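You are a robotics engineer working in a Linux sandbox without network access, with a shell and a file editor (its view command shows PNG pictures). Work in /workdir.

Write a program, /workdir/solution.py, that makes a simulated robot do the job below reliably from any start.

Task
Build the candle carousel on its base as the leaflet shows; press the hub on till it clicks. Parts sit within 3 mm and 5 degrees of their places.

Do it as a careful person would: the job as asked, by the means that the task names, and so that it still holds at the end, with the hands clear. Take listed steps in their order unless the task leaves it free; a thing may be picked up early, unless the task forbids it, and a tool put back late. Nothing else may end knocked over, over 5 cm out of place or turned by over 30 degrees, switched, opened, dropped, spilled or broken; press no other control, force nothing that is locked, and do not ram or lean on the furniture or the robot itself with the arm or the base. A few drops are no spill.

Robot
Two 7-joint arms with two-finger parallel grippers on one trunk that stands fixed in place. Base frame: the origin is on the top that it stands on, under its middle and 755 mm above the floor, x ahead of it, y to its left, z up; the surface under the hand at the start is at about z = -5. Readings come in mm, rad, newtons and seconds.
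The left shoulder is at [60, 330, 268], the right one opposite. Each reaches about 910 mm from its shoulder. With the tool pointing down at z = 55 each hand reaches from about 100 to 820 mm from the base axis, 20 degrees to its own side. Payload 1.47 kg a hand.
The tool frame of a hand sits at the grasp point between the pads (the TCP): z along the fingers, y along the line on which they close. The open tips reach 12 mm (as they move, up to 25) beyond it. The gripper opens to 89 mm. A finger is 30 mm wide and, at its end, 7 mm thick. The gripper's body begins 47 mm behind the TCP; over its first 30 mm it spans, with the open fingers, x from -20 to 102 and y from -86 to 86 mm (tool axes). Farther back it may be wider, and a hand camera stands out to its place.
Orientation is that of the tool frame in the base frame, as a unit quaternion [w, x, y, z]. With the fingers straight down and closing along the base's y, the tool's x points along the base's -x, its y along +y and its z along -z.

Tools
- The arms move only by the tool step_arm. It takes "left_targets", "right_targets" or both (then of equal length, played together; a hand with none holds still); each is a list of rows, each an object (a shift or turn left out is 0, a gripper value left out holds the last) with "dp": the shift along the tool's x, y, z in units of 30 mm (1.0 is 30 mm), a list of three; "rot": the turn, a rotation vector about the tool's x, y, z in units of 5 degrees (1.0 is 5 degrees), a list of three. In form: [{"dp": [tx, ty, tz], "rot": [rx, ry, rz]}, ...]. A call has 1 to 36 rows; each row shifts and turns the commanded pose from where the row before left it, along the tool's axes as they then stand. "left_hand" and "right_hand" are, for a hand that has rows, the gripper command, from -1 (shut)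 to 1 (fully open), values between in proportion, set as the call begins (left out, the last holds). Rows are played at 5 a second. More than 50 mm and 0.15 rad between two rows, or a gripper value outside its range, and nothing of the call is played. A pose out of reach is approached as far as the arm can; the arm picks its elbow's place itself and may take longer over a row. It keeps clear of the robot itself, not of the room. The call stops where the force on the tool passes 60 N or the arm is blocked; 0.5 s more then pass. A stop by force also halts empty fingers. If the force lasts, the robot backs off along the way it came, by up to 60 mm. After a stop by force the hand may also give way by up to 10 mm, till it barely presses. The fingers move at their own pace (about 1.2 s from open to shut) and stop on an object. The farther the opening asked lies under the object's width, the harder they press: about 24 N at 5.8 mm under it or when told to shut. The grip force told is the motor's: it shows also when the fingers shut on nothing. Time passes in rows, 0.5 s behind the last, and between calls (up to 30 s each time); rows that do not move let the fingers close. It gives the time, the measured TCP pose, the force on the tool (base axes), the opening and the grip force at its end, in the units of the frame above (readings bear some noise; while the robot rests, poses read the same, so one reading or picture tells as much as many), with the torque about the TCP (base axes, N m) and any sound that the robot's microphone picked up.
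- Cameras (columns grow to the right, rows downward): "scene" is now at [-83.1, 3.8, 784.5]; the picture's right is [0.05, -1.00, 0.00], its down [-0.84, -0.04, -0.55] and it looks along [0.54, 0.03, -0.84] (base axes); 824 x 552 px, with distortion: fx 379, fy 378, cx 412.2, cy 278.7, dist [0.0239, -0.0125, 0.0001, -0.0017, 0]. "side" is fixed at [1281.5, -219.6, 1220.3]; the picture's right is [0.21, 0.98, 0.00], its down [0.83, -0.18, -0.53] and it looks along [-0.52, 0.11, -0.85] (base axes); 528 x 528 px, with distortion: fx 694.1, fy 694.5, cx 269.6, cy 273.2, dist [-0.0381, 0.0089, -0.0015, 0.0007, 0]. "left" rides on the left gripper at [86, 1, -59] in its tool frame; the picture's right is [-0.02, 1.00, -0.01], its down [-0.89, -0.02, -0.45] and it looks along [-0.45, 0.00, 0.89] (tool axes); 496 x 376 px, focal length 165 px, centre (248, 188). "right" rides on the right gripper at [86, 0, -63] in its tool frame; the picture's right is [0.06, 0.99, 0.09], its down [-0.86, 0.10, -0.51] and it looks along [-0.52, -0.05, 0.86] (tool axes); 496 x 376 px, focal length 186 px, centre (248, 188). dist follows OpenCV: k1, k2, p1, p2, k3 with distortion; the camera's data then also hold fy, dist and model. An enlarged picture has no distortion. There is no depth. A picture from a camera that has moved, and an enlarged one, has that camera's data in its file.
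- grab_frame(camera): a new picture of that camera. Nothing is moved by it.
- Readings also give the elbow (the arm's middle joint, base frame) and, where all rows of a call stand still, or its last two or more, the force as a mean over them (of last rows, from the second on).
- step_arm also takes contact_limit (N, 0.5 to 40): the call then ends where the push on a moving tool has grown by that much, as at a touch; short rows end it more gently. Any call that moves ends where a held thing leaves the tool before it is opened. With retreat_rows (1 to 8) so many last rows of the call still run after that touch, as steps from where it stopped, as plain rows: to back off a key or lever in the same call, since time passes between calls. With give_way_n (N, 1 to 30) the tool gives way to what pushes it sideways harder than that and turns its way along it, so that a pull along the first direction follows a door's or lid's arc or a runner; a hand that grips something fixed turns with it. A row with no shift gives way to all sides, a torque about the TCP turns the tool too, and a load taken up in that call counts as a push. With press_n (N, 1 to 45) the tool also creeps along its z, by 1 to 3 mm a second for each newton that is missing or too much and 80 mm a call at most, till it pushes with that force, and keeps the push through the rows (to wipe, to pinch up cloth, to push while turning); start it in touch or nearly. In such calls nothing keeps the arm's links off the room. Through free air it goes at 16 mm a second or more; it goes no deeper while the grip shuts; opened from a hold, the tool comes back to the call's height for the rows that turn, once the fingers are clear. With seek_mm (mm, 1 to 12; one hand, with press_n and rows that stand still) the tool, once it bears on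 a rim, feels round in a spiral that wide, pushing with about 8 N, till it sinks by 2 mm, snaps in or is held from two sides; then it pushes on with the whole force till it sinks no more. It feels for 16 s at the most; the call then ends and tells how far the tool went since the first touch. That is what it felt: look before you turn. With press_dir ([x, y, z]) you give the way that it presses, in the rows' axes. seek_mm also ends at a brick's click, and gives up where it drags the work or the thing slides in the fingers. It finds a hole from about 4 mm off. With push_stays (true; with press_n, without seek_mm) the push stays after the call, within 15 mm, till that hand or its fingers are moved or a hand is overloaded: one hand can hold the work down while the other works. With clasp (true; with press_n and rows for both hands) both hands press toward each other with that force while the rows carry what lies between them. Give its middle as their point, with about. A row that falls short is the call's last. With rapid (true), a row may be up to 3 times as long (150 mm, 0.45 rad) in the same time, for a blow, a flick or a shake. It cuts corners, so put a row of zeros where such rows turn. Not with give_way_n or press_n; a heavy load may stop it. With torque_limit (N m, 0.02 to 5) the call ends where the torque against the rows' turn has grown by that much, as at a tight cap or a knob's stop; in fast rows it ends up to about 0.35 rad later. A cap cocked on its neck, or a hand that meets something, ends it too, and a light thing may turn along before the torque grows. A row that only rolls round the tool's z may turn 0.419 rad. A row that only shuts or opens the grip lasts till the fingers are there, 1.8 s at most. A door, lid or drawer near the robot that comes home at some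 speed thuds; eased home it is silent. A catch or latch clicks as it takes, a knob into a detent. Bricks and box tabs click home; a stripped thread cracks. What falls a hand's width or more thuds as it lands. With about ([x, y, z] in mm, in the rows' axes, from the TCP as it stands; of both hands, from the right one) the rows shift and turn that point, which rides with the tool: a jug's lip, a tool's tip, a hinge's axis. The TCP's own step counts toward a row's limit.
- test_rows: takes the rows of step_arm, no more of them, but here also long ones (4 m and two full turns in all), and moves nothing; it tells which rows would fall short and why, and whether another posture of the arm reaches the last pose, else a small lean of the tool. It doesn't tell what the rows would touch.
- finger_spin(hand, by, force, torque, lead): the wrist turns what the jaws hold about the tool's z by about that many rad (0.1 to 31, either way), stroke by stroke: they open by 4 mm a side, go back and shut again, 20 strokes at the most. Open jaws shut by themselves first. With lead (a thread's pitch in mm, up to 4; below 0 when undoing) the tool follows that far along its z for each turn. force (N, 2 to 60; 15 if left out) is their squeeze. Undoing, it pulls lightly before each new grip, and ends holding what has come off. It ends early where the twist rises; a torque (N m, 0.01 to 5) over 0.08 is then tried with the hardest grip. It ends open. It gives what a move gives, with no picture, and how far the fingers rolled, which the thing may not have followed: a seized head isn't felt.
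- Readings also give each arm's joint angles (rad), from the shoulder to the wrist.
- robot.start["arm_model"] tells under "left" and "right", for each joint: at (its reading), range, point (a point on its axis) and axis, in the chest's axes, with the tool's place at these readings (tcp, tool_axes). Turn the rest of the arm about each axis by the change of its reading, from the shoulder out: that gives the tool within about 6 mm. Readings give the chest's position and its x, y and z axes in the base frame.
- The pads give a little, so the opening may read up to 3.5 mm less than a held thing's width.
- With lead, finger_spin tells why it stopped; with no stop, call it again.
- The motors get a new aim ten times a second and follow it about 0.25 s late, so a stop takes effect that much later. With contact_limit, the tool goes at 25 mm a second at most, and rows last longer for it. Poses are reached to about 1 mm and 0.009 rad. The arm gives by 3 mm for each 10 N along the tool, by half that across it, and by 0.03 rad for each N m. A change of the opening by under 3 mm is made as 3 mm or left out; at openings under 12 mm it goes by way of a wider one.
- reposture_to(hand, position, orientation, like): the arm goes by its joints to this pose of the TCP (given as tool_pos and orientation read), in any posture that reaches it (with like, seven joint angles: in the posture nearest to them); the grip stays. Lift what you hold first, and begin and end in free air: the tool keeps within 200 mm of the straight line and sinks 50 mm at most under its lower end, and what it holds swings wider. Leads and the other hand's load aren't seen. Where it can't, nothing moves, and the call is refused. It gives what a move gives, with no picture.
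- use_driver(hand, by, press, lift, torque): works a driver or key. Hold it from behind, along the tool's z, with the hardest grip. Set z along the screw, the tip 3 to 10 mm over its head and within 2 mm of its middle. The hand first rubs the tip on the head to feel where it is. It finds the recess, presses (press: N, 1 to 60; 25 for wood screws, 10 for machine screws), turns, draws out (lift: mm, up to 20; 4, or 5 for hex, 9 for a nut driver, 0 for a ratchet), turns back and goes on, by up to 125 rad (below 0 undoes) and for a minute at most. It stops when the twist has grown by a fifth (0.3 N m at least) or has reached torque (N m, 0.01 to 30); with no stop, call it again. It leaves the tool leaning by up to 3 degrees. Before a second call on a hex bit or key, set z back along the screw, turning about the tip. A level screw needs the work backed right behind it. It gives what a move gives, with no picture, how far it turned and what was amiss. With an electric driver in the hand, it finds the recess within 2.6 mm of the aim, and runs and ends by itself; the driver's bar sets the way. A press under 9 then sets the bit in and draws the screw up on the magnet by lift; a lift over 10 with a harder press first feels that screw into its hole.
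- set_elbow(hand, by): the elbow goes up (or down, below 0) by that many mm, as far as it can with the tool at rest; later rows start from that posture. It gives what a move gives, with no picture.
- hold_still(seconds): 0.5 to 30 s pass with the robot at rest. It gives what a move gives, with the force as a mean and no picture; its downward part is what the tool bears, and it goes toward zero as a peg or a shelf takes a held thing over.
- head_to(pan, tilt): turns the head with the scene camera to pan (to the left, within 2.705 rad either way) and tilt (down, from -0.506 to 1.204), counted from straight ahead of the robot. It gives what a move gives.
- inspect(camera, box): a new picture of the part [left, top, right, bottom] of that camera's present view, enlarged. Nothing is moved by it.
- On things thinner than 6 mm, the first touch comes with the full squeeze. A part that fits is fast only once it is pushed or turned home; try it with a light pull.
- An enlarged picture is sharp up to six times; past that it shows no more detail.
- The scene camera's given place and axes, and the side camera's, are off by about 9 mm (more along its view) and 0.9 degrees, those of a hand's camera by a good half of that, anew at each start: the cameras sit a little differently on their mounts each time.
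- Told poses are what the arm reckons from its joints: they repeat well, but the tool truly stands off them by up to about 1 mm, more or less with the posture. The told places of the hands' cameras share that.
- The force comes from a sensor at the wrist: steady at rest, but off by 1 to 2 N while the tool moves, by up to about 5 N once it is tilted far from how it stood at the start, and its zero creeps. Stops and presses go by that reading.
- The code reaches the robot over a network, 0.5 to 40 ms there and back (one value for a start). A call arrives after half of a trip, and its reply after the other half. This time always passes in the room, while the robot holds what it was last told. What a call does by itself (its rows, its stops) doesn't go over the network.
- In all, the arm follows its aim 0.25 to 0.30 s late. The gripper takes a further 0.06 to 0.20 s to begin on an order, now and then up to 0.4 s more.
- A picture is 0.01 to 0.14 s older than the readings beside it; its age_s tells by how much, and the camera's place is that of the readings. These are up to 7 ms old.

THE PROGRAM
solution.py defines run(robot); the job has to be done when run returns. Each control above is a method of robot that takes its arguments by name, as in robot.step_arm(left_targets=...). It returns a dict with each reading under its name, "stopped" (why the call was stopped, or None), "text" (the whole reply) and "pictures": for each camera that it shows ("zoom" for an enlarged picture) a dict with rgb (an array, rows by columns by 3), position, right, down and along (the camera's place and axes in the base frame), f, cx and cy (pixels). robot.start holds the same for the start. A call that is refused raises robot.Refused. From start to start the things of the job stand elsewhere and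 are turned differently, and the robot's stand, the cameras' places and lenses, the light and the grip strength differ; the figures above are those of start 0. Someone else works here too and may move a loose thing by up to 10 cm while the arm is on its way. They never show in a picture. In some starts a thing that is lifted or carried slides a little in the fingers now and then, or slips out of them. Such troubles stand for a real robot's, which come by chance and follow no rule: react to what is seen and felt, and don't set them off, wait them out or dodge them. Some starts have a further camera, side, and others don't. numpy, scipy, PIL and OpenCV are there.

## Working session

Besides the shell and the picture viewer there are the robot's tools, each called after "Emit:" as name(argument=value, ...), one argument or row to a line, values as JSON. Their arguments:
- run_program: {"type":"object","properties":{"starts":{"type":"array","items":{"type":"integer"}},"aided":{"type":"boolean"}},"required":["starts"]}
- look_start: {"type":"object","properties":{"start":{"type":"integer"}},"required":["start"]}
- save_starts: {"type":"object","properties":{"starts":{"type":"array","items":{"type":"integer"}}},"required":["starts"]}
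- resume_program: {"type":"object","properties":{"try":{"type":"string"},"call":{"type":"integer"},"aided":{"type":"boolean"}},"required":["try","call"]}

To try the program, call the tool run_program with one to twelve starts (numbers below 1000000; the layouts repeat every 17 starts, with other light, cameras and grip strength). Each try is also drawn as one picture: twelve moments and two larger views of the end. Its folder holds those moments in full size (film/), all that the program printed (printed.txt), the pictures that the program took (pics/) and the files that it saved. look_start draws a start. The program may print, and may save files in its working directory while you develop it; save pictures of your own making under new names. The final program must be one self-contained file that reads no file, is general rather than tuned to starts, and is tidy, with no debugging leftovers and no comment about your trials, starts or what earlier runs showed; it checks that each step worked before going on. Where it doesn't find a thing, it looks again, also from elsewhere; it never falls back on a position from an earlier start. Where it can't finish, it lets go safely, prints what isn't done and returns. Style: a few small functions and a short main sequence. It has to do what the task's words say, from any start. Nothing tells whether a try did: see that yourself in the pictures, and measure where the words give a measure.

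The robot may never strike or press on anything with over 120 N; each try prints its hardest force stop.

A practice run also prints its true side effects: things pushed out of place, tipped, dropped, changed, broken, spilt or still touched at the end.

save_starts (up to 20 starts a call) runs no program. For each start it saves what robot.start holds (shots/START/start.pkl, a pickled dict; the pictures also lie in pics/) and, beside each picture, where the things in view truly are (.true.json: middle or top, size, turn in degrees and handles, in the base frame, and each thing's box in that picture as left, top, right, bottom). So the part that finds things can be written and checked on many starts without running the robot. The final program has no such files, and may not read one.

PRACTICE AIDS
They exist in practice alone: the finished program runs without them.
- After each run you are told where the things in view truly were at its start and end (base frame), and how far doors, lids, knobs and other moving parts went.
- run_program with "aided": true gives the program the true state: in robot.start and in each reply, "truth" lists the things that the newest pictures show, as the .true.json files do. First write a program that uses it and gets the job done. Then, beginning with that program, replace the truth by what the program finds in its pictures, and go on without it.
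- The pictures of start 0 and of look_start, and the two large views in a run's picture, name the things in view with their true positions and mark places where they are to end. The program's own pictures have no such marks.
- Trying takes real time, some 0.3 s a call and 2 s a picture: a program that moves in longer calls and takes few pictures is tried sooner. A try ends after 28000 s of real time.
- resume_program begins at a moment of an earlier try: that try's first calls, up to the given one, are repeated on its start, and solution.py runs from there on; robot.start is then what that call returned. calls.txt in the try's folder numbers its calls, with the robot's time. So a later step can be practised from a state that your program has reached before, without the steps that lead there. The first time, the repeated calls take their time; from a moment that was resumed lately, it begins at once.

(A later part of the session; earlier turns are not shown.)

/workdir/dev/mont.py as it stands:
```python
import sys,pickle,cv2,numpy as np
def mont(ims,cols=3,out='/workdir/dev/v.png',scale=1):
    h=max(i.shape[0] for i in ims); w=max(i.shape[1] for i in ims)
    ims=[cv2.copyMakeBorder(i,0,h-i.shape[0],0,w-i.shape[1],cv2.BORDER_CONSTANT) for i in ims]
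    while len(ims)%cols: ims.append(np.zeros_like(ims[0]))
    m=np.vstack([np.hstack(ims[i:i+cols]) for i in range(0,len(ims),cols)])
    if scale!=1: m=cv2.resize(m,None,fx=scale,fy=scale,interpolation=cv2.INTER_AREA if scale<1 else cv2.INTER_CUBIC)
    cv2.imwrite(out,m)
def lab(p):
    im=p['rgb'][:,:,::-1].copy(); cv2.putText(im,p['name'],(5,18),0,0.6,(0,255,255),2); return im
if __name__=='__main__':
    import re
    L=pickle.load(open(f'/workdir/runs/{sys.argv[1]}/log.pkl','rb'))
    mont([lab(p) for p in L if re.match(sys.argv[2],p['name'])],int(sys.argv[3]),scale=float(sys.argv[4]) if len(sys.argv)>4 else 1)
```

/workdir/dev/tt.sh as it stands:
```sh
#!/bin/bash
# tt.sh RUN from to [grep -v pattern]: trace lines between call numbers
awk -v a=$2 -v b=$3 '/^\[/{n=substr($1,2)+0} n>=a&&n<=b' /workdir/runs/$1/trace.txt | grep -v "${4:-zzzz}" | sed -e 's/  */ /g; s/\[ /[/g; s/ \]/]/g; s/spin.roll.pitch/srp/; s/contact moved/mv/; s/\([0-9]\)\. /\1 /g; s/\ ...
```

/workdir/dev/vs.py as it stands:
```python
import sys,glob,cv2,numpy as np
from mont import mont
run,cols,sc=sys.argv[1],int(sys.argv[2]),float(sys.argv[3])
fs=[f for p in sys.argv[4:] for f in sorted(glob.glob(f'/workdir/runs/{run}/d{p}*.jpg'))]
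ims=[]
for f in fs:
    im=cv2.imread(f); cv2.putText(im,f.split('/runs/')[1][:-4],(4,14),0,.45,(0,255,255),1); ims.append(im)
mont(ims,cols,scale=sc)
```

Emit:
run_program(
  starts=[26,30,37,40,27,28],
)

```text
start 26: the program ran to its end; ended at 1139 s after 856 calls; force stops 0; side effects: none; picture: runs/029_start26/film.png
truly, at the start (base frame, mm): carousel base middle [381.0, -40.0, 32.0], turned 47.0 degrees; carousel turntable middle [84.0, 128.0, 76.0], turned 156.0 degrees; carousel fir middle [589.0, 3.0, 45.0], turned 2.0 degrees; carousel snowman middle [440.0, 152.0, 40.0], turned 172.0 degrees; tealight middle [493.0, 77.0, 19.0], turned 39.0 degrees; carousel post middle [244.0, -14.0, 70.0], turned -24.0 degrees; tealight middle [250.0, 179.0, 19.0], turned -36.0 degrees; carousel post middle [177.0, 52.0, 74.0], turned 161.0 degrees; carousel beam middle [315.0, 208.0, 21.0], turned -31.0 degrees; carousel vane middle [637.0, -87.0, 25.0], turned -41.0 degrees; carousel vane middle [578.0, -155.0, 25.0], turned -41.0 degrees; carousel vane middle [518.0, -222.0, 25.0], turned -41.0 degrees; carousel vane middle [746.0, -183.0, 25.0], turned -41.0 degrees; carousel vane middle [687.0, -251.0, 25.0], turned -41.0 degrees; carousel vane middle [627.0, -318.0, 25.0], turned -41.0 degrees; vane hub middle [245.0, 319.0, 33.0], turned 32.0 degrees
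truly, at the end (base frame, mm): carousel base middle [381.0, -40.0, 32.0], turned 47.0 degrees; carousel turntable middle [381.0, -39.0, 108.0], turned -135.0 degrees; carousel fir middle [405.0, -15.0, 78.0], turned 163.0 degrees; carousel snowman middle [357.0, -63.0, 73.0], turned 68.0 degrees; tealight middle [435.0, -90.0, 36.0], turned -33.0 degrees; carousel post middle [428.0, 12.0, 88.0], turned -20.0 degrees; tealight middle [327.0, 11.0, 36.0], turned 52.0 degrees; carousel post middle [333.0, -91.0, 88.0], turned 109.0 degrees; carousel beam middle [381.0, -40.0, 144.0], turned -133.0 degrees; carousel vane middle [399.0, -109.0, 178.0], turned -75.0 degrees; carousel vane middle [363.0, 30.0, 178.0], turned 105.0 degrees; carousel vane middle [450.0, -58.0, 178.0], turned -15.0 degrees; carousel vane middle [330.0, -90.0, 178.0], turned -135.0 degrees; carousel vane middle [312.0, -20.0, 178.0], turned 165.0 degrees; carousel vane middle [432.0, 11.0, 178.0], turned 45.0 degrees; vane hub middle [381.0, -39.0, 185.0], turned 165.0 degrees
The carousel is built.
[856] END setbacks 0 real 1381s cpu 196s sim 1138.8

start 30: the program ran to its end; ended at 435 s after 269 calls; force stops 0; side effects: none; picture: runs/029_start30/film.png
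truly, at the start (base frame, mm): carousel base middle [544.0, -364.0, 32.0], turned 85.0 degrees; carousel turntable middle [495.0, 41.0, 76.0], turned -141.0 degrees; carousel fir middle [481.0, -90.0, 20.0], turned 179.0 degrees; carousel snowman middle [604.0, -198.0, 40.0], turned 149.0 degrees; tealight middle [598.0, -130.0, 19.0], turned -36.0 degrees; carousel post middle [443.0, -146.0, 74.0], turned 81.0 degrees; tealight middle [625.0, -26.0, 19.0], turned -50.0 degrees; carousel post middle [454.0, -77.0, 74.0], turned -134.0 degrees; carousel beam middle [671.0, -132.0, 21.0], turned -111.0 degrees; carousel vane middle [582.0, -540.0, 25.0], turned -99.0 degrees; carousel vane middle [493.0, -526.0, 25.0], turned -99.0 degrees; carousel vane middle [404.0, -511.0, 25.0], turned -99.0 degrees; carousel vane middle [559.0, -683.0, 25.0], turned -99.0 degrees; carousel vane middle [470.0, -669.0, 25.0], turned -99.0 degrees; carousel vane middle [381.0, -654.0, 25.0], turned -99.0 degrees; vane hub middle [703.0, 36.0, 33.0], turned -162.0 degrees
truly, at the end (base frame, mm): carousel base middle [544.0, -364.0, 32.0], turned 85.0 degrees; carousel turntable middle [544.0, -364.0, 108.0], turned 82.0 degrees; carousel fir middle [481.0, -90.0, 20.0], turned 179.0 degrees; carousel snowman middle [549.0, -331.0, 73.0], turned -125.0 degrees; tealight middle [598.0, -130.0, 19.0], turned -36.0 degrees; carousel post middle [443.0, -146.0, 74.0], turned 81.0 degrees; tealight middle [625.0, -26.0, 19.0], turned -50.0 degrees; carousel post middle [537.0, 41.0, 70.0], turned -117.0 degrees; carousel beam middle [671.0, -132.0, 21.0], turned -111.0 degrees; carousel vane middle [582.0, -540.0, 25.0], turned -99.0 degrees; carousel vane middle [493.0, -526.0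, 25.0], turned -99.0 degrees; carousel vane middle [404.0, -511.0, 25.0], turned -99.0 degrees; carousel vane middle [559.0, -683.0, 25.0], turned -99.0 degrees; carousel vane middle [470.0, -669.0, 25.0], turned -99.0 degrees; carousel vane middle [381.0, -655.0, 25.0], turned -99.0 degrees; vane hub middle [703.0, 36.0, 33.0], turned -162.0 degrees
Setback: no grip suits the fir as it lies.
Setback: no grip suits the fir as it lies.
Setback: no grip suits the fir as it lies.
Setback: no grip suits the fir as it lies.
Setback: no grip suits the fir as it lies.
Setback: no grip suits the fir as it lies.
Setback: no grip suits the fir as it lies.
Setback: no grip suits the fir as it lies.
Setback: no grip suits the fir as it lies.
Setback: no grip suits the fir as it lies.
Setback: no grip suits the fir as it lies.
Stopped: too many setbacks. Not built in: fir, tealight, tealight, post, post, beam, hub, vane, vane, vane, vane, vane, vane.
[269] END setbacks 11 real 531s cpu 148s sim 434.5

start 37: the program ran to its end; ended at 1342 s after 1002 calls; force stops 0; side effects: none; picture: runs/029_start37/film.png
truly, at the start (base frame, mm): carousel base middle [463.0, -73.0, 27.0], turned 131.0 degrees; carousel turntable middle [205.0, 141.0, 71.0], turned -133.0 degrees; carousel fir middle [338.0, 44.0, 44.0], turned -160.0 degrees; carousel snowman middle [365.0, 95.0, 15.0], turned 86.0 degrees; tealight middle [367.0, 127.0, 14.0], turned 177.0 degrees; carousel post middle [276.0, -28.0, 65.0], turned 109.0 degrees; tealight middle [331.0, 169.0, 14.0], turned -50.0 degrees; carousel post middle [231.0, 77.0, 65.0], turned 32.0 degrees; carousel beam middle [431.0, 184.0, 16.0], turned -59.0 degrees; carousel vane middle [673.0, -154.0,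 20.0], turned -50.0 degrees; carousel vane middle [604.0, -212.0, 20.0], turned -50.0 degrees; carousel vane middle [535.0, -269.0, 20.0], turned -50.0 degrees; carousel vane middle [766.0, -265.0, 20.0], turned -50.0 degrees; carousel vane middle [697.0, -323.0, 20.0], turned -50.0 degrees; carousel vane middle [628.0, -381.0, 20.0], turned -50.0 degrees; vane hub middle [309.0, 338.0, 28.0], turned 119.0 degrees
truly, at the end (base frame, mm): carousel base middle [463.0, -72.0, 27.0], turned 131.0 degrees; carousel turntable middle [463.0, -72.0, 103.0], turned 130.0 degrees; carousel fir middle [485.0, -99.0, 73.0], turned 163.0 degrees; carousel snowman middle [442.0, -47.0, 68.0], turned -114.0 degrees; tealight middle [406.0, -120.0, 31.0], turned 97.0 degrees; carousel post middle [417.0, -19.0, 83.0], turned 130.0 degrees; tealight middle [519.0, -25.0, 31.0], turned 11.0 degrees; carousel post middle [508.0, -126.0, 83.0], turned -173.0 degrees; carousel beam middle [463.0, -73.0, 139.0], turned -50.0 degrees; carousel vane middle [488.0, -5.0, 173.0], turned 70.0 degrees; carousel vane middle [392.0, -85.0, 173.0], turned -170.0 degrees; carousel vane middle [510.0, -127.0, 173.0], turned -50.0 degrees; carousel vane middle [534.0, -60.0, 173.0], turned 10.0 degrees; carousel vane middle [417.0, -17.0, 173.0], turned 130.0 degrees; carousel vane middle [438.0, -140.0, 173.0], turned -110.0 degrees; vane hub middle [463.0, -72.0, 180.0], turned -50.0 degrees
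Setback: the snowman does not go in.
The carousel is built.
[1002] END setbacks 1 real 1566s cpu 200s sim 1342.2

start 40: the program ran to its end; ended at 1152 s after 830 calls; force stops 0; side effects: none; picture: runs/029_start40/film.png
truly, at the start (base frame, mm): carousel base middle [530.0, -134.0, 32.0], turned -106.0 degrees; carousel turntable middle [524.0, 272.0, 76.0], turned 127.0 degrees; carousel fir middle [490.0, 49.0, 44.0], turned -62.0 degrees; carousel snowman middle [583.0, 113.0, 39.0], turned -175.0 degrees; tealight middle [586.0, 59.0, 18.0], turned -167.0 degrees; carousel post middle [449.0, 61.0, 73.0], turned 86.0 degrees; tealight middle [607.0, 153.0, 18.0], turned -140.0 degrees; carousel post middle [454.0, 131.0, 73.0], turned -36.0 degrees; carousel beam middle [662.0, 94.0, 21.0], turned -102.0 degrees; carousel vane middle [707.0, -171.0, 7.0], turned -121.0 degrees; carousel vane middle [530.0, -313.0, 25.0], turned -94.0 degrees; carousel vane middle [242.0, -314.0, 4.0], turned -36.0 degrees; carousel vane middle [630.0, -373.0, 13.0], turned -179.0 degrees; carousel vane middle [519.0, -458.0, 25.0], turned -94.0 degrees; carousel vane middle [429.0, -451.0, 25.0], turned -94.0 degrees; vane hub middle [670.0, 258.0, 33.0], turned 52.0 degrees
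truly, at the end (base frame, mm): carousel base middle [531.0, -134.0, 32.0], turned -106.0 degrees; carousel turntable middle [531.0, -134.0, 108.0], turned 73.0 degrees; carousel fir middle [521.0, -166.0, 77.0], turned -156.0 degrees; carousel snowman middle [541.0, -101.0, 72.0], turned -3.0 degrees; tealight middle [601.0, -154.0, 36.0], turned -138.0 degrees; carousel post middle [550.0, -67.0, 88.0], turned -102.0 degrees; tealight middle [459.0, -113.0, 36.0], turned 20.0 degrees; carousel post middle [511.0, -201.0, 88.0], turned 78.0 degrees; carousel beam middle [531.0, -134.0, 144.0], turned -106.0 degrees; carousel vane middle [601.0, -115.0, 178.0], turned 15.0 degrees; carousel vane middle [480.0, -82.0, 178.0], turned 135.0 degrees; carousel vane middle [461.0, -152.0, 178.0], turned -165.0 degrees; carousel vane middle [550.0, -64.0, 178.0], turned 75.0 degrees; carousel vane middle [581.0, -185.0, 178.0], turned -45.0 degrees; carousel vane middle [512.0, -203.0, 178.0], turned -105.0 degrees; vane hub middle [531.0, -134.0, 185.0], turned -165.0 degrees
Setback: the fingers did not get the tealight.
The carousel is built.
[830] END setbacks 1 real 1321s cpu 199s sim 1151.6

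start 27: the program ran to its end; ended at 1460 s after 978 calls; force stops 0; side effects: none; picture: runs/029_start27/film.png
truly, at the start (base frame, mm): carousel base middle [485.0, -84.0, 35.0], turned 29.0 degrees; carousel turntable middle [307.0, 222.0, 79.0], turned -40.0 degrees; carousel fir middle [655.0, -86.0, 47.0], turned -66.0 degrees; carousel snowman middle [476.0, 63.0, 23.0], turned -137.0 degrees; tealight middle [518.0, 107.0, 22.0], turned 122.0 degrees; carousel post middle [375.0, 28.0, 76.0], turned 91.0 degrees; tealight middle [434.0, 202.0, 22.0], turned 177.0 degrees; carousel post middle [357.0, 95.0, 76.0], turned 105.0 degrees; carousel beam middle [572.0, 120.0, 24.0], turned -105.0 degrees; carousel vane middle [675.0, -195.0, 16.0], turned 127.0 degrees; carousel vane middle [575.0, -299.0, 28.0], turned -75.0 degrees; carousel vane middle [378.0, -401.0, 8.0], turned 35.0 degrees; carousel vane middle [699.0, -416.0, 28.0], turned -75.0 degrees; carousel vane middle [612.0, -439.0, 28.0], turned -75.0 degrees; carousel vane middle [525.0, -462.0, 28.0], turned -75.0 degrees; vane hub middle [528.0, 336.0, 36.0], turned -174.0 degrees
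truly, at the end (base frame, mm): carousel base middle [485.0, -84.0, 35.0], turned 29.0 degrees; carousel turntable middle [485.0, -84.0, 111.0], turned -150.0 degrees; carousel fir middle [514.0, -66.0, 80.0], turned 48.0 degrees; carousel snowman middle [456.0, -101.0, 75.0], turned -16.0 degrees; tealight middle [522.0, -148.0, 39.0], turned 74.0 degrees; carousel post middle [424.0, -118.0, 91.0], turned 9.0 degrees; tealight middle [449.0, -18.0, 39.0], turned -66.0 degrees; carousel post middle [546.0, -49.0, 91.0], turned -158.0 degrees; carousel beam middle [485.0, -84.0, 147.0], turned 29.0 degrees; carousel vane middle [424.0, -121.0, 181.0], turned -149.0 degrees; carousel vane middle [485.0, -12.0, 181.0], turned 91.0 degrees; carousel vane middle [547.0, -47.0, 181.0], turned 31.0 degrees; carousel vane middle [548.0, -119.0, 181.0], turned -29.0 degrees; carousel vane middle [422.0, -49.0, 181.0], turned 151.0 degrees; carousel vane middle [486.0, -156.0, 181.0], turned -89.0 degrees; vane hub middle [485.0, -84.0, 188.0], turned -149.0 degrees
Setback: the fingers did not get the tealight.
Setback: no grip suits the vane as it lies.
Setback: no grip suits the vane as it lies.
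Setback: no grip suits the vane as it lies.
The carousel is built.
[975] END setbacks 4 real 1772s cpu 377s sim 1460.2

start 28: the program ran to its end; ended at 1068 s after 756 calls; force stops 0; side effects: none; picture: runs/029_start28/film.png
truly, at the start (base frame, mm): carousel base middle [437.0, -79.0, 32.0], turned 110.0 degrees; carousel turntable middle [193.0, 221.0, 76.0], turned -147.0 degrees; carousel fir middle [329.0, 35.0, 44.0], turned -140.0 degrees; carousel snowman middle [305.0, 131.0, 44.0], turned 119.0 degrees; tealight middle [383.0, 150.0, 19.0], turned 172.0 degrees; carousel post middle [277.0, 36.0, 73.0], turned 119.0 degrees; tealight middle [341.0, 207.0, 19.0], turned -165.0 degrees; carousel post middle [243.0, 97.0, 73.0], turned 115.0 degrees; carousel beam middle [439.0, 181.0, 21.0], turned 97.0 degrees; carousel vane middle [666.0, -150.0, 10.0], turned -114.0 degrees; carousel vane middle [550.0, -233.0, 25.0], turned -61.0 degrees; carousel vane middle [471.0, -276.0, 25.0], turned -61.0 degrees; carousel vane middle [699.0, -317.0, 25.0], turned -61.0 degrees; carousel vane middle [620.0, -360.0, 25.0], turned -61.0 degrees; carousel vane middle [541.0, -403.0, 25.0], turned -61.0 degrees; vane hub middle [334.0, 339.0, 33.0], turned -168.0 degrees
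truly, at the end (base frame, mm): carousel base middle [438.0, -80.0, 32.0], turned 111.0 degrees; carousel turntable middle [438.0, -80.0, 108.0], turned -68.0 degrees; carousel fir middle [425.0, -48.0, 77.0], turned -20.0 degrees; carousel snowman middle [451.0, -111.0, 72.0], turned 52.0 degrees; tealight middle [508.0, -53.0, 36.0], turned -164.0 degrees; carousel post middle [413.0, -14.0, 88.0], turned 90.0 degrees; tealight middle [368.0, -106.0, 36.0], turned 56.0 degrees; carousel post middle [462.0, -145.0, 88.0], turned 24.0 degrees; carousel beam middle [439.0, -79.0, 144.0], turned 110.0 degrees; carousel vane middle [393.0, -136.0, 178.0], turned -129.0 degrees; carousel vane middle [483.0, -23.0, 178.0], turned 51.0 degrees; carousel vane middle [411.0, -13.0, 178.0], turned 111.0 degrees; carousel vane middle [509.0, -90.0, 178.0], turned -9.0 degrees; carousel vane middle [465.0, -146.0, 178.0], turned -69.0 degrees; carousel vane middle [367.0, -69.0, 178.0], turned 171.0 degrees; vane hub middle [438.0, -80.0, 185.0], turned -129.0 degrees
The carousel is built.
[756] END setbacks 0 real 1265s cpu 184s sim 1067.8
```

```bash
cd /workdir/dev && ./tt.sh 029_start30 120 215 'down\|confirm' | cut -c1-170; ls ../runs/029_start30 | grep study_fir | head -3; python vs.py 029_start30 2 0.9 $(ls ../runs/029_start30 | grep study_fir | sed 's/^d//;s/.jpg//' | sed -n '1p;2p;3p;5p')
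```

```text
[124] held snowman [604.7 -198.4 39.1] ypr[-94.2 -0.1 -0.4] s0.69 gap 20.9 off [0.2 0.6 -0.7] q [0.23 0.5 0.01 1.84 -0 0.81 0.31]
[128] in hand s0.48 [0.51] mv [-0.89 0.14 0.58] rot [-1.2 0.1 -0] lean 0 q [0.23 0.41 0.01 1.8 -0 0.94 0.31]
[135] carousel moved [-0.43 0.49 0.11] -0.04 rotor -0.6->-3.3
[135] in hand s0.39 [0.32, 0.56] mv [0.62 -0.18 -0.16] rot [0.4 1.1 -0.2] lean 1 q [-0.07 0.2 0.07 2.09 -0.02 0.87 -1.46]
[141] carousel moved [-0.09 0.15 0.08] -0.09 rotor -3.3->8.3
[141] in hand s0.35 [0.28, 0.37] mv [-0.13 0.08 0.03] rot [-0.3 1 -0.1] lean 2 q [0.01 0.25 0 2.12 -0.04 0.8 -1.39]
[147] carousel moved [-0.1 0.02 0.23] 0.33 rotor 8.3->-3.1
[160] anyhow fir [482 -89.7 20.2] ypr[-92.9 83.7 -180] s0.54
[160] study fir [482.2 -91.5 20.3] ypr[-93 82.5 180] s0.47 -> fir [482 -89.7 20.2] ypr[-92.9 83.7 -180] s0.54 8.2s
[160] blocker post [454 -77.7 73.2] ypr[-113.5 0.1 0] s0.79
[166] study post [454 -77.7 73.2] ypr[-113.5 0.1 0] s0.79 -> post [454.3 -76.8 73] ypr[162.4 0.2 0] s0.73 1.9s
[174] held post [454.1 -76.9 73] ypr[162.4 0.1 0] s0.73 gap 15.7 off [0.6 -0.1 0.2] q [0.43 0.13 0.14 2.2 -0.04 0.82 -1.44]
[178] in hand s0.57 [0.54] mv [-0.51 -0.03 -0.41] rot [0.5 0.2 -0.2] lean 1 q [0.43 0.04 0.15 2.12 -0.02 0.98 -1.46]
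[182] in hand s0.61 [0.59] mv [-0.42 0.07 0.23] rot [-0.3 0 -0.3] lean 1 q [0.65 0.48 0.01 1.51 -0.02 1.14 -1.68]
[196] anyhow fir [482 -89.9 20] ypr[-92.6 83.9 -180] s0.50
[196] study fir [482.2 -89.7 19.8] ypr[-93 83.9 -180] s0.54 -> fir [482 -89.9 19.9] ypr[-92.6 83.9 -180] s0.50 7.6s
Setback: no grip suits the fir as it lies.
[204] anyhow fir [481.9 -90 20.1] ypr[-92.6 83.9 180] s0.51
[204] study fir [482 -89.9 19.9] ypr[-92.6 83.9 -180] s0.50 -> fir [481.9 -90 20.1] ypr[-92.6 83.8 180] s0.51 7.2s
Setback: no grip suits the fir as it lies.
[211] anyhow fir [481.8 -89.8 20.3] ypr[-92.6 83.8 -180] s0.51
[211] study fir [481.9 -90 20.1] ypr[-92.6 83.8 180] s0.51 -> fir [481.9 -89.8 20.3] ypr[-92.5 83.9 180] s0.51 6.8s
Setback: no grip suits the fir as it lies.
d0160_study_fir.jpg
d0196_study_fir.jpg
d0204_study_fir.jpg
```

View /workdir/dev/v.png

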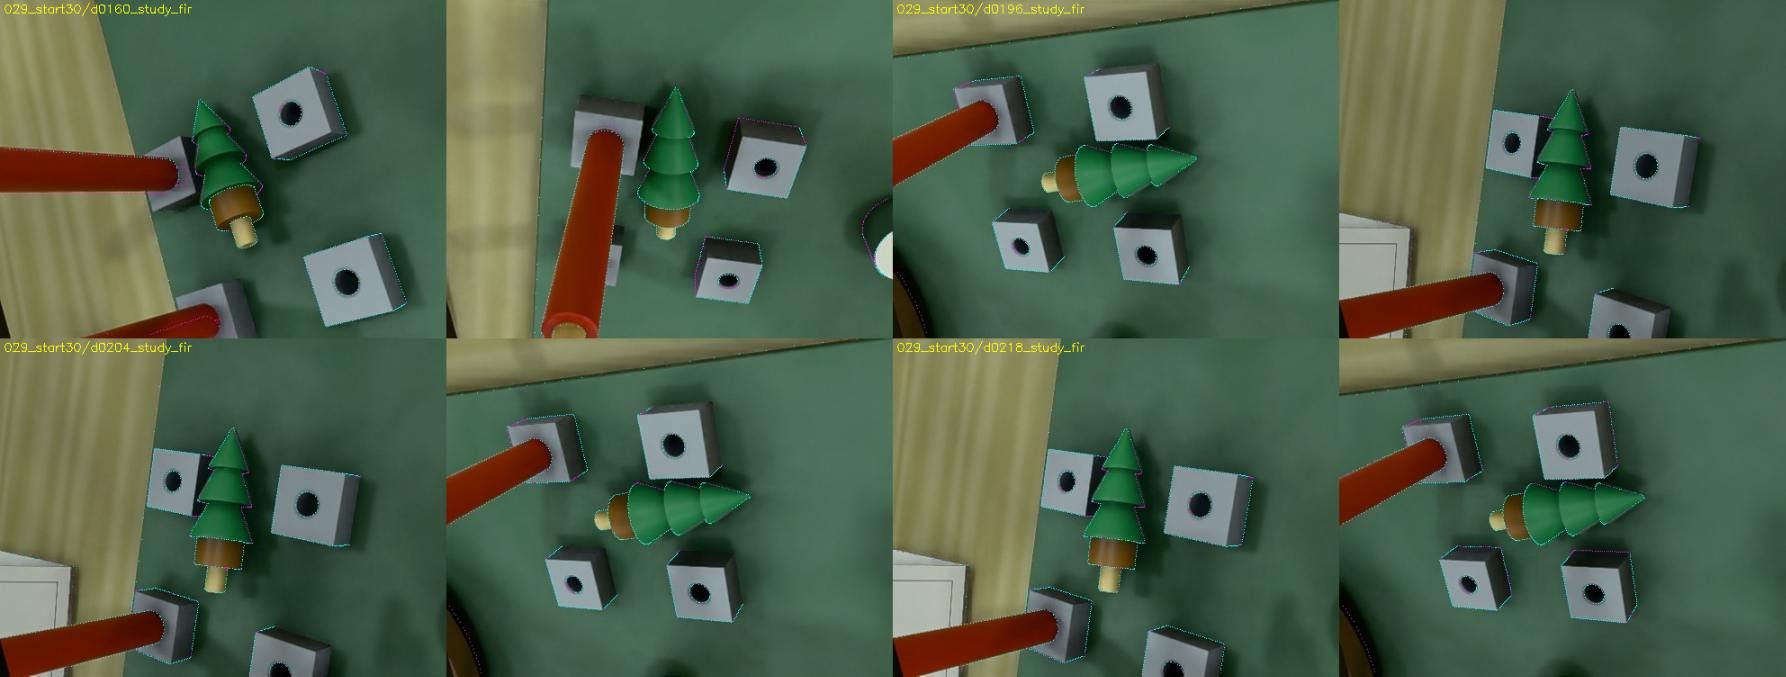

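```bash
cd /workdir/dev && for r in 40 27; do grep -B2 -A3 "did not get" ../runs/029_start$r/trace.txt | cut -c1-190; done;  grep -B3 -A3 "no grip" ../runs/029_start27/trace.txt | cut -c1-190;  ./tt.sh 029_start37 100 320 'down 8\|confirm' | cut -c1-150
```

```text
[209] study tealight [584.9  57.8  18.2] ypr[-173.8   82.3 -180. ] s0.57 -> tealight [585.6  58.6  18.8] ypr[-70.4   1.5   0. ] s0.61 2.0s
[209] plan 5.4 left at[ 0.   0.  17.5] spin/roll/pitch[-0.  0. -0.] early2.0 lean2 0.5s
Setback: the fingers did not get the tealight.
[226] study tealight [598.  152.9  27.4] ypr[12.3 87.3  0. ] s0.61 -> tealight [606.7 153.5  18.5] ypr[18.6  1.4  0. ] s0.63 1.8s
[226] plan 5.4 left at[ 0.   0.  17.5] spin/roll/pitch[-0.  0. -0.] early2.0 lean1 0.5s
[233] held tealight [607.  153.4  18.9] ypr[18.8  1.8 -0.2] s0.63 gap 37.6 off [ 1.2 -0.3 -0.1] q [ 0.3   0.6  -0.    1.75  0.03  0.81  0.62]
[256] study tealight [427.  200.1  28.6] ypr[-157.3   82.  -180. ] s0.67 -> tealight [434.1 202.1  20.5] ypr[-40.7   1.4   0. ] s0.60 1.8s
[256] plan 5.6 left at[ 0.   0.  17.5] spin/roll/pitch[-0.  0. -0.] early2.0 lean1 0.2s
Setback: the fingers did not get the tealight.
[275]   anyhow tealight [435.  202.3  20.8] ypr[-10.4   0.5   0. ] s0.56
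[275] study tealight [434.4 202.   20.7] ypr[-41.    1.5  -0.6] s0.60 -> tealight [435.1 202.3  20.8] ypr[-10.3   0.3  -0. ] s0.56 4.2s
[275] plan 6.1 left at[ 0.   0.  17.5] spin/roll/pitch[-0.  0. -0.] early2.0 lean0 0.2s
[702] confirm vane True [0.58, 0.49]
[730]   anyhow vane [ 190.4 -350.3   41.3] ypr[-36.7 -47.9  -3.3] s0.26
[730] study vane [ 136.8 -297.3   24.1] ypr[-91.3 -18.  -80.9] s0.31 -> vane [ 154.3 -348.2   -1.8] ypr[-82.8  -9.   -3.5] s0.41 11.1s
Setback: no grip suits the vane as it lies.
[750]   anyhow vane [ 151.7 -378.3   32.4] ypr[91.7 15.7 43. ] s0.27
[750] study vane [ 154.3 -348.2   -1.8] ypr[-82.8  -9.   -3.5] s0.41 -> None 13.2s
[752] REFUSED reposture_to it found no way there; nothing moved
[785]   anyhow vane [ 190.2 -350.3   40.9] ypr[-37.4 -47.9  -2.9] s0.26
[785] study vane [ 136.2 -297.    24.1] ypr[-90.1 -17.4 -81.2] s0.32 -> vane [ 155.3 -350.8   -1.1] ypr[-81.6 -10.2  -3.6] s0.42 11.5s
Setback: no grip suits the vane as it lies.
[805]   anyhow vane [ 154.4 -420.3   55.3] ypr[91.5 16.5 42.8] s0.28
[805] study vane [ 155.3 -350.8   -1.1] ypr[-81.6 -10.2  -3.6] s0.42 -> None 13.6s
[806] REFUSED reposture_to it found no way there; nothing moved
[839]   anyhow vane [ 148.2 -361.9   34.3] ypr[90.3 21.1 42.5] s0.29
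[839] study vane [ 136.1 -297.    24.1] ypr[-89.9 -17.4 -81.2] s0.32 -> vane [ 154.8 -348.7   -1.5] ypr[-82.3  -9.4  -2.7] s0.42 12.1s
Setback: no grip suits the vane as it lies.
[859]   anyhow vane [ 154.3 -416.    54.8] ypr[91.8 17.2 43.1] s0.28
[859] study vane [ 154.8 -348.7   -1.5] ypr[-82.3  -9.4  -2.7] s0.42 -> None 14.0s
[861] REFUSED reposture_to it found no way there; nothing moved
[104] in hand s0.69 [0.68, 0.64] mv [0.55 -0.42 0.52] rot [0.4 -0.4 -0.3] lean 1 q [0.6 0.11 -0.04 2.11 0.01 0.94 -0.17]
[107] down 4 stop [0.12 -0.01 13.37] F [-0.2 -0.3 -0.2]
[111] in hand s0.72 [0.63, 0.74] mv [-0.25 -0.03 0.12] rot [-0.1 -0.2 -0.4] lean 0 q [0.6 0.15 -0.04 2.15 0.02 0.84 -0.16]
[131] study snowman [366.3 95.5 14.3] ypr[177.2 87 180] s0.72 -> snowman [364.6 95.2 15.3] ypr[177.6 83.6 180] s0.62 2.5s
[131] plan none {'right': 2, 'left': 2}
[131] detour 21.7 right [0 0 58] lean4 0.8s
[142] held snowman [364.2 95 15.5] ypr[177.4 83.9 179.8] s0.62 gap 13.6 off [-0.2 -0.1 0.6] q [0.9 0.55 -0.03 1.88 0.1 0.77 0.84]
[146] in hand s0.46 [0.46] mv [-0.38 -0.08 -0.39] rot [0 1.1 0.1] lean 4 q [0.9 0.44 -0.03 1.85 0.09 0.9 0.86]
[149] in hand s0.45 [0.46] mv [-0.09 0.01 0.32] rot [-0 -0.1 0.2] lean 5 q [1.14 0.58 0.02 1.63 0.08 0.99 1.1]
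[164] anyhow snowman [246.9 216.3 15.2] ypr[179.9 84.2 180] s0.52
[164] study snowman [246.4 216.7 14.9] ypr[178.3 84.1 178.3] s0.62 -> snowman [246.9 216.3 15.2] ypr[179.9 84.2 -180] s0.52 7.6s
[164] plan 10.4 right at[0 0 47] srp[-0 0 70] early0.0 lean26 0.4s
[175] held snowman [246.8 216.6 15.2] ypr[-179.1 84.6 -179.2] s0.52 gap 20.4 off [-0.7 0.7 0.5] q [1.05 0.8 0.02 1.46 0.41 1.15 0.84]
[179] in hand s0.42 [0.42] mv [-0.17 0.09 -0.38] rot [-0.1 0.8 -0.8] lean 26 q [1.04 0.7 0.02 1.44 0.39 1.25 0.88]
[188] carousel moved [-0.34 0.36 0.23] 0.05 rotor 0.3->-3.6
[188] in hand s0.45 [0.45, 0.0] mv [0.02 -0.14 -0.2] rot [-0 0.4 -0.4] lean 69 q [1.1 0.72 -0.01 1.66 -0.86 1.69 2.56]
[191] down 4 stop [0.04 0.78 10.29] F [-1.6 -0.8 2.1]
[198] carousel moved [0.25 -0.53 -0.05] 0.37 rotor -3.6->-9.2
[198] in hand s0.46 [0.46, 0.0] mv [0.23 0.09 0.13] rot [-0 -0 0] lean 69 q [1.1 0.76 -0.02 1.57 -0.81 1.74 2.55]
[202] carousel moved [-0.01 -0.04 0.09] 0.09 rotor -9.2->-19.7
[202] in hand s0.49 [0.5, 0.0] mv [0.15 -0.14 -0.1] rot [0 0.2 0.2] lean 69 q [1.12 0.67 -0.01 1.75 -0.92 1.62 2.55]
[205] down 4 stop [0.11 -0.17 10.76] F [-2.1 -0.9 2.5]
[210] down 4 stop [0.81 0.43 10.46] F [-1.9 -0.7 2.5]
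[215] down 4 stop [-0.29 1.03 10.26] F [-1.8 -0.8 2.2]
[220] down 4 stop [-0.09 1.83 10.66] F [-1.9 -0.8 2.2]
[225] down 4 stop [-1.69 0.23 10.66] F [-1.8 -0.7 2.1]
[230] down 4 stop [-0.69 -0.37 10.56] F [-1.8 -0.6 2.4]
[235] down 4 stop [1.11 -0.17 10.46] F [-2.2 -1 2.4]
[242] carousel moved [0.28 0.06 -0.17] -0.79 rotor -19.7->-0.7
[242] in hand s0.54 [0.56, 0.0] mv [0.03 -0.01 0.02] rot [0 -0.2 0.1] lean 69 q [1.07 0.79 -0 1.52 -0.82 1.76 2.53]
[246] carousel moved [-0.06 0.14 -0.02] 0.73 rotor -0.7->-13.5
[246] in hand s0.50 [0.5, 0.0] mv [-0.08 -0.1 -0.08] rot [-0 0.2 -0.1] lean 69 q [1.08 0.73 0.01 1.62 -0.85 1.72 2.55]
[249] down 4 stop [-0.2 0.8 10.61] F [-1.8 -0.8 2.3]
[254] down 4 stop [1.8 0.2 10.81] F [-2.3 -0.8 2.3]
[259] down 4 stop [0.8 2 10.71] F [-2 -0.7 2.2]
[264] down 4 stop [-1.3 2.3 10.51] F [-1.7 -0.6 2]
[269] down 4 stop [-1.3 0.6 10.61] F [-1.8 -0.5 2.2]
[274] down 4 stop [-0.9 -1.6 10.71] F [-1.8 -1 2.6]
[279] down 4 stop [0.2 -1.4 10.71] F [-1.8 -0.9 2.3]
Setback: the snowman does not go in.
[294] in hand s0.44 [0.46] mv [0.21 0.32 0.05] rot [0 -0.3 0.2] lean 69 q [0.81 0.55 0.04 1.94 1.37 1.22 -2.43]
[312] study snowman [245.9 215.2 35] ypr[135.3 -0.2 -0.1] s0.52 -> snowman [245.8 214.7 34.6] ypr[-24.6 0.2 0] s0.61 1.9s
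[312] plan 5.4 right at[0 0 42] srp[-0 0 -0] early0.0 lean0 0.7s
```

```bash
cd /workdir; ls dev dev/src; wc -l dev/src/*.py; cat dev/build.sh; ls runs | tail -30
```

```text
dev:
all_truth.txt
big.pkl
build.sh
calls.py
debug.py
e1.py
e2.py
e3.py
e4.py
e5.py
e6.py
e7.py
e8.py
e9.py
ed.py
gapsof.py
head_cal.pkl
kleft0.npy
kleft0b.npy
kright0.npy
kright0b.npy
lay.py
lib.py
m0.png
m1.png
m1.py
m10.py
m11.py
m2.py
m3.py
m4.py
m5.py
m6.py
m7.py
m8.py
m9.py
meas.py
model.py
mont.py
pic.py
r1.py
r2.py
r3.py
r4.py
r5.py
replay.py
src
stock
t1.py
t10.py
t11.py
t12.py
t13.py
t14.py
t15.py
t2.py
t3.py
t4.py
t5.py
t6.py
t7.py
t8.py
t8b.py
t9.py
tr.py
tt.sh
v-30.png
v.png
v2.png
v30.png
vs.py
when.py
x1.py
x30.py
x31.py
x32.py
x33.py
xlib.py

dev/src:
a_geometry.py
b_parts.py
c_vision.py
d_search.py
e_arm.py
f_shop.py
g_find.py
h_plan.py
i_skills.py
  209 dev/src/a_geometry.py
   84 dev/src/b_parts.py
  222 dev/src/c_vision.py
  137 dev/src/d_search.py
  182 dev/src/e_arm.py
  144 dev/src/f_shop.py
  321 dev/src/g_find.py
  209 dev/src/h_plan.py
  445 dev/src/i_skills.py
 1953 total
#!/bin/bash
# build.sh [final]
cd /workdir/dev
if [ "$1" = final ]; then cat src/*.py > ../solution.py; else cat src/*.py debug.py > ../solution.py; fi
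python -m py_compile ../solution.py && wc -l ../solution.py
020_start4
020_start6
020_start9
021_start4
022_start10
022_start11
022_start4
022_start6
022_start7
022_start8
023_start12
023_start13
023_start14
023_start16
023_start19
023_start20
023_start23
023_start25
024_start23
025_start23
026_start23
027_start23
028_start23
029_start26
029_start27
029_start28
029_start30
029_start37
029_start40
replay
```

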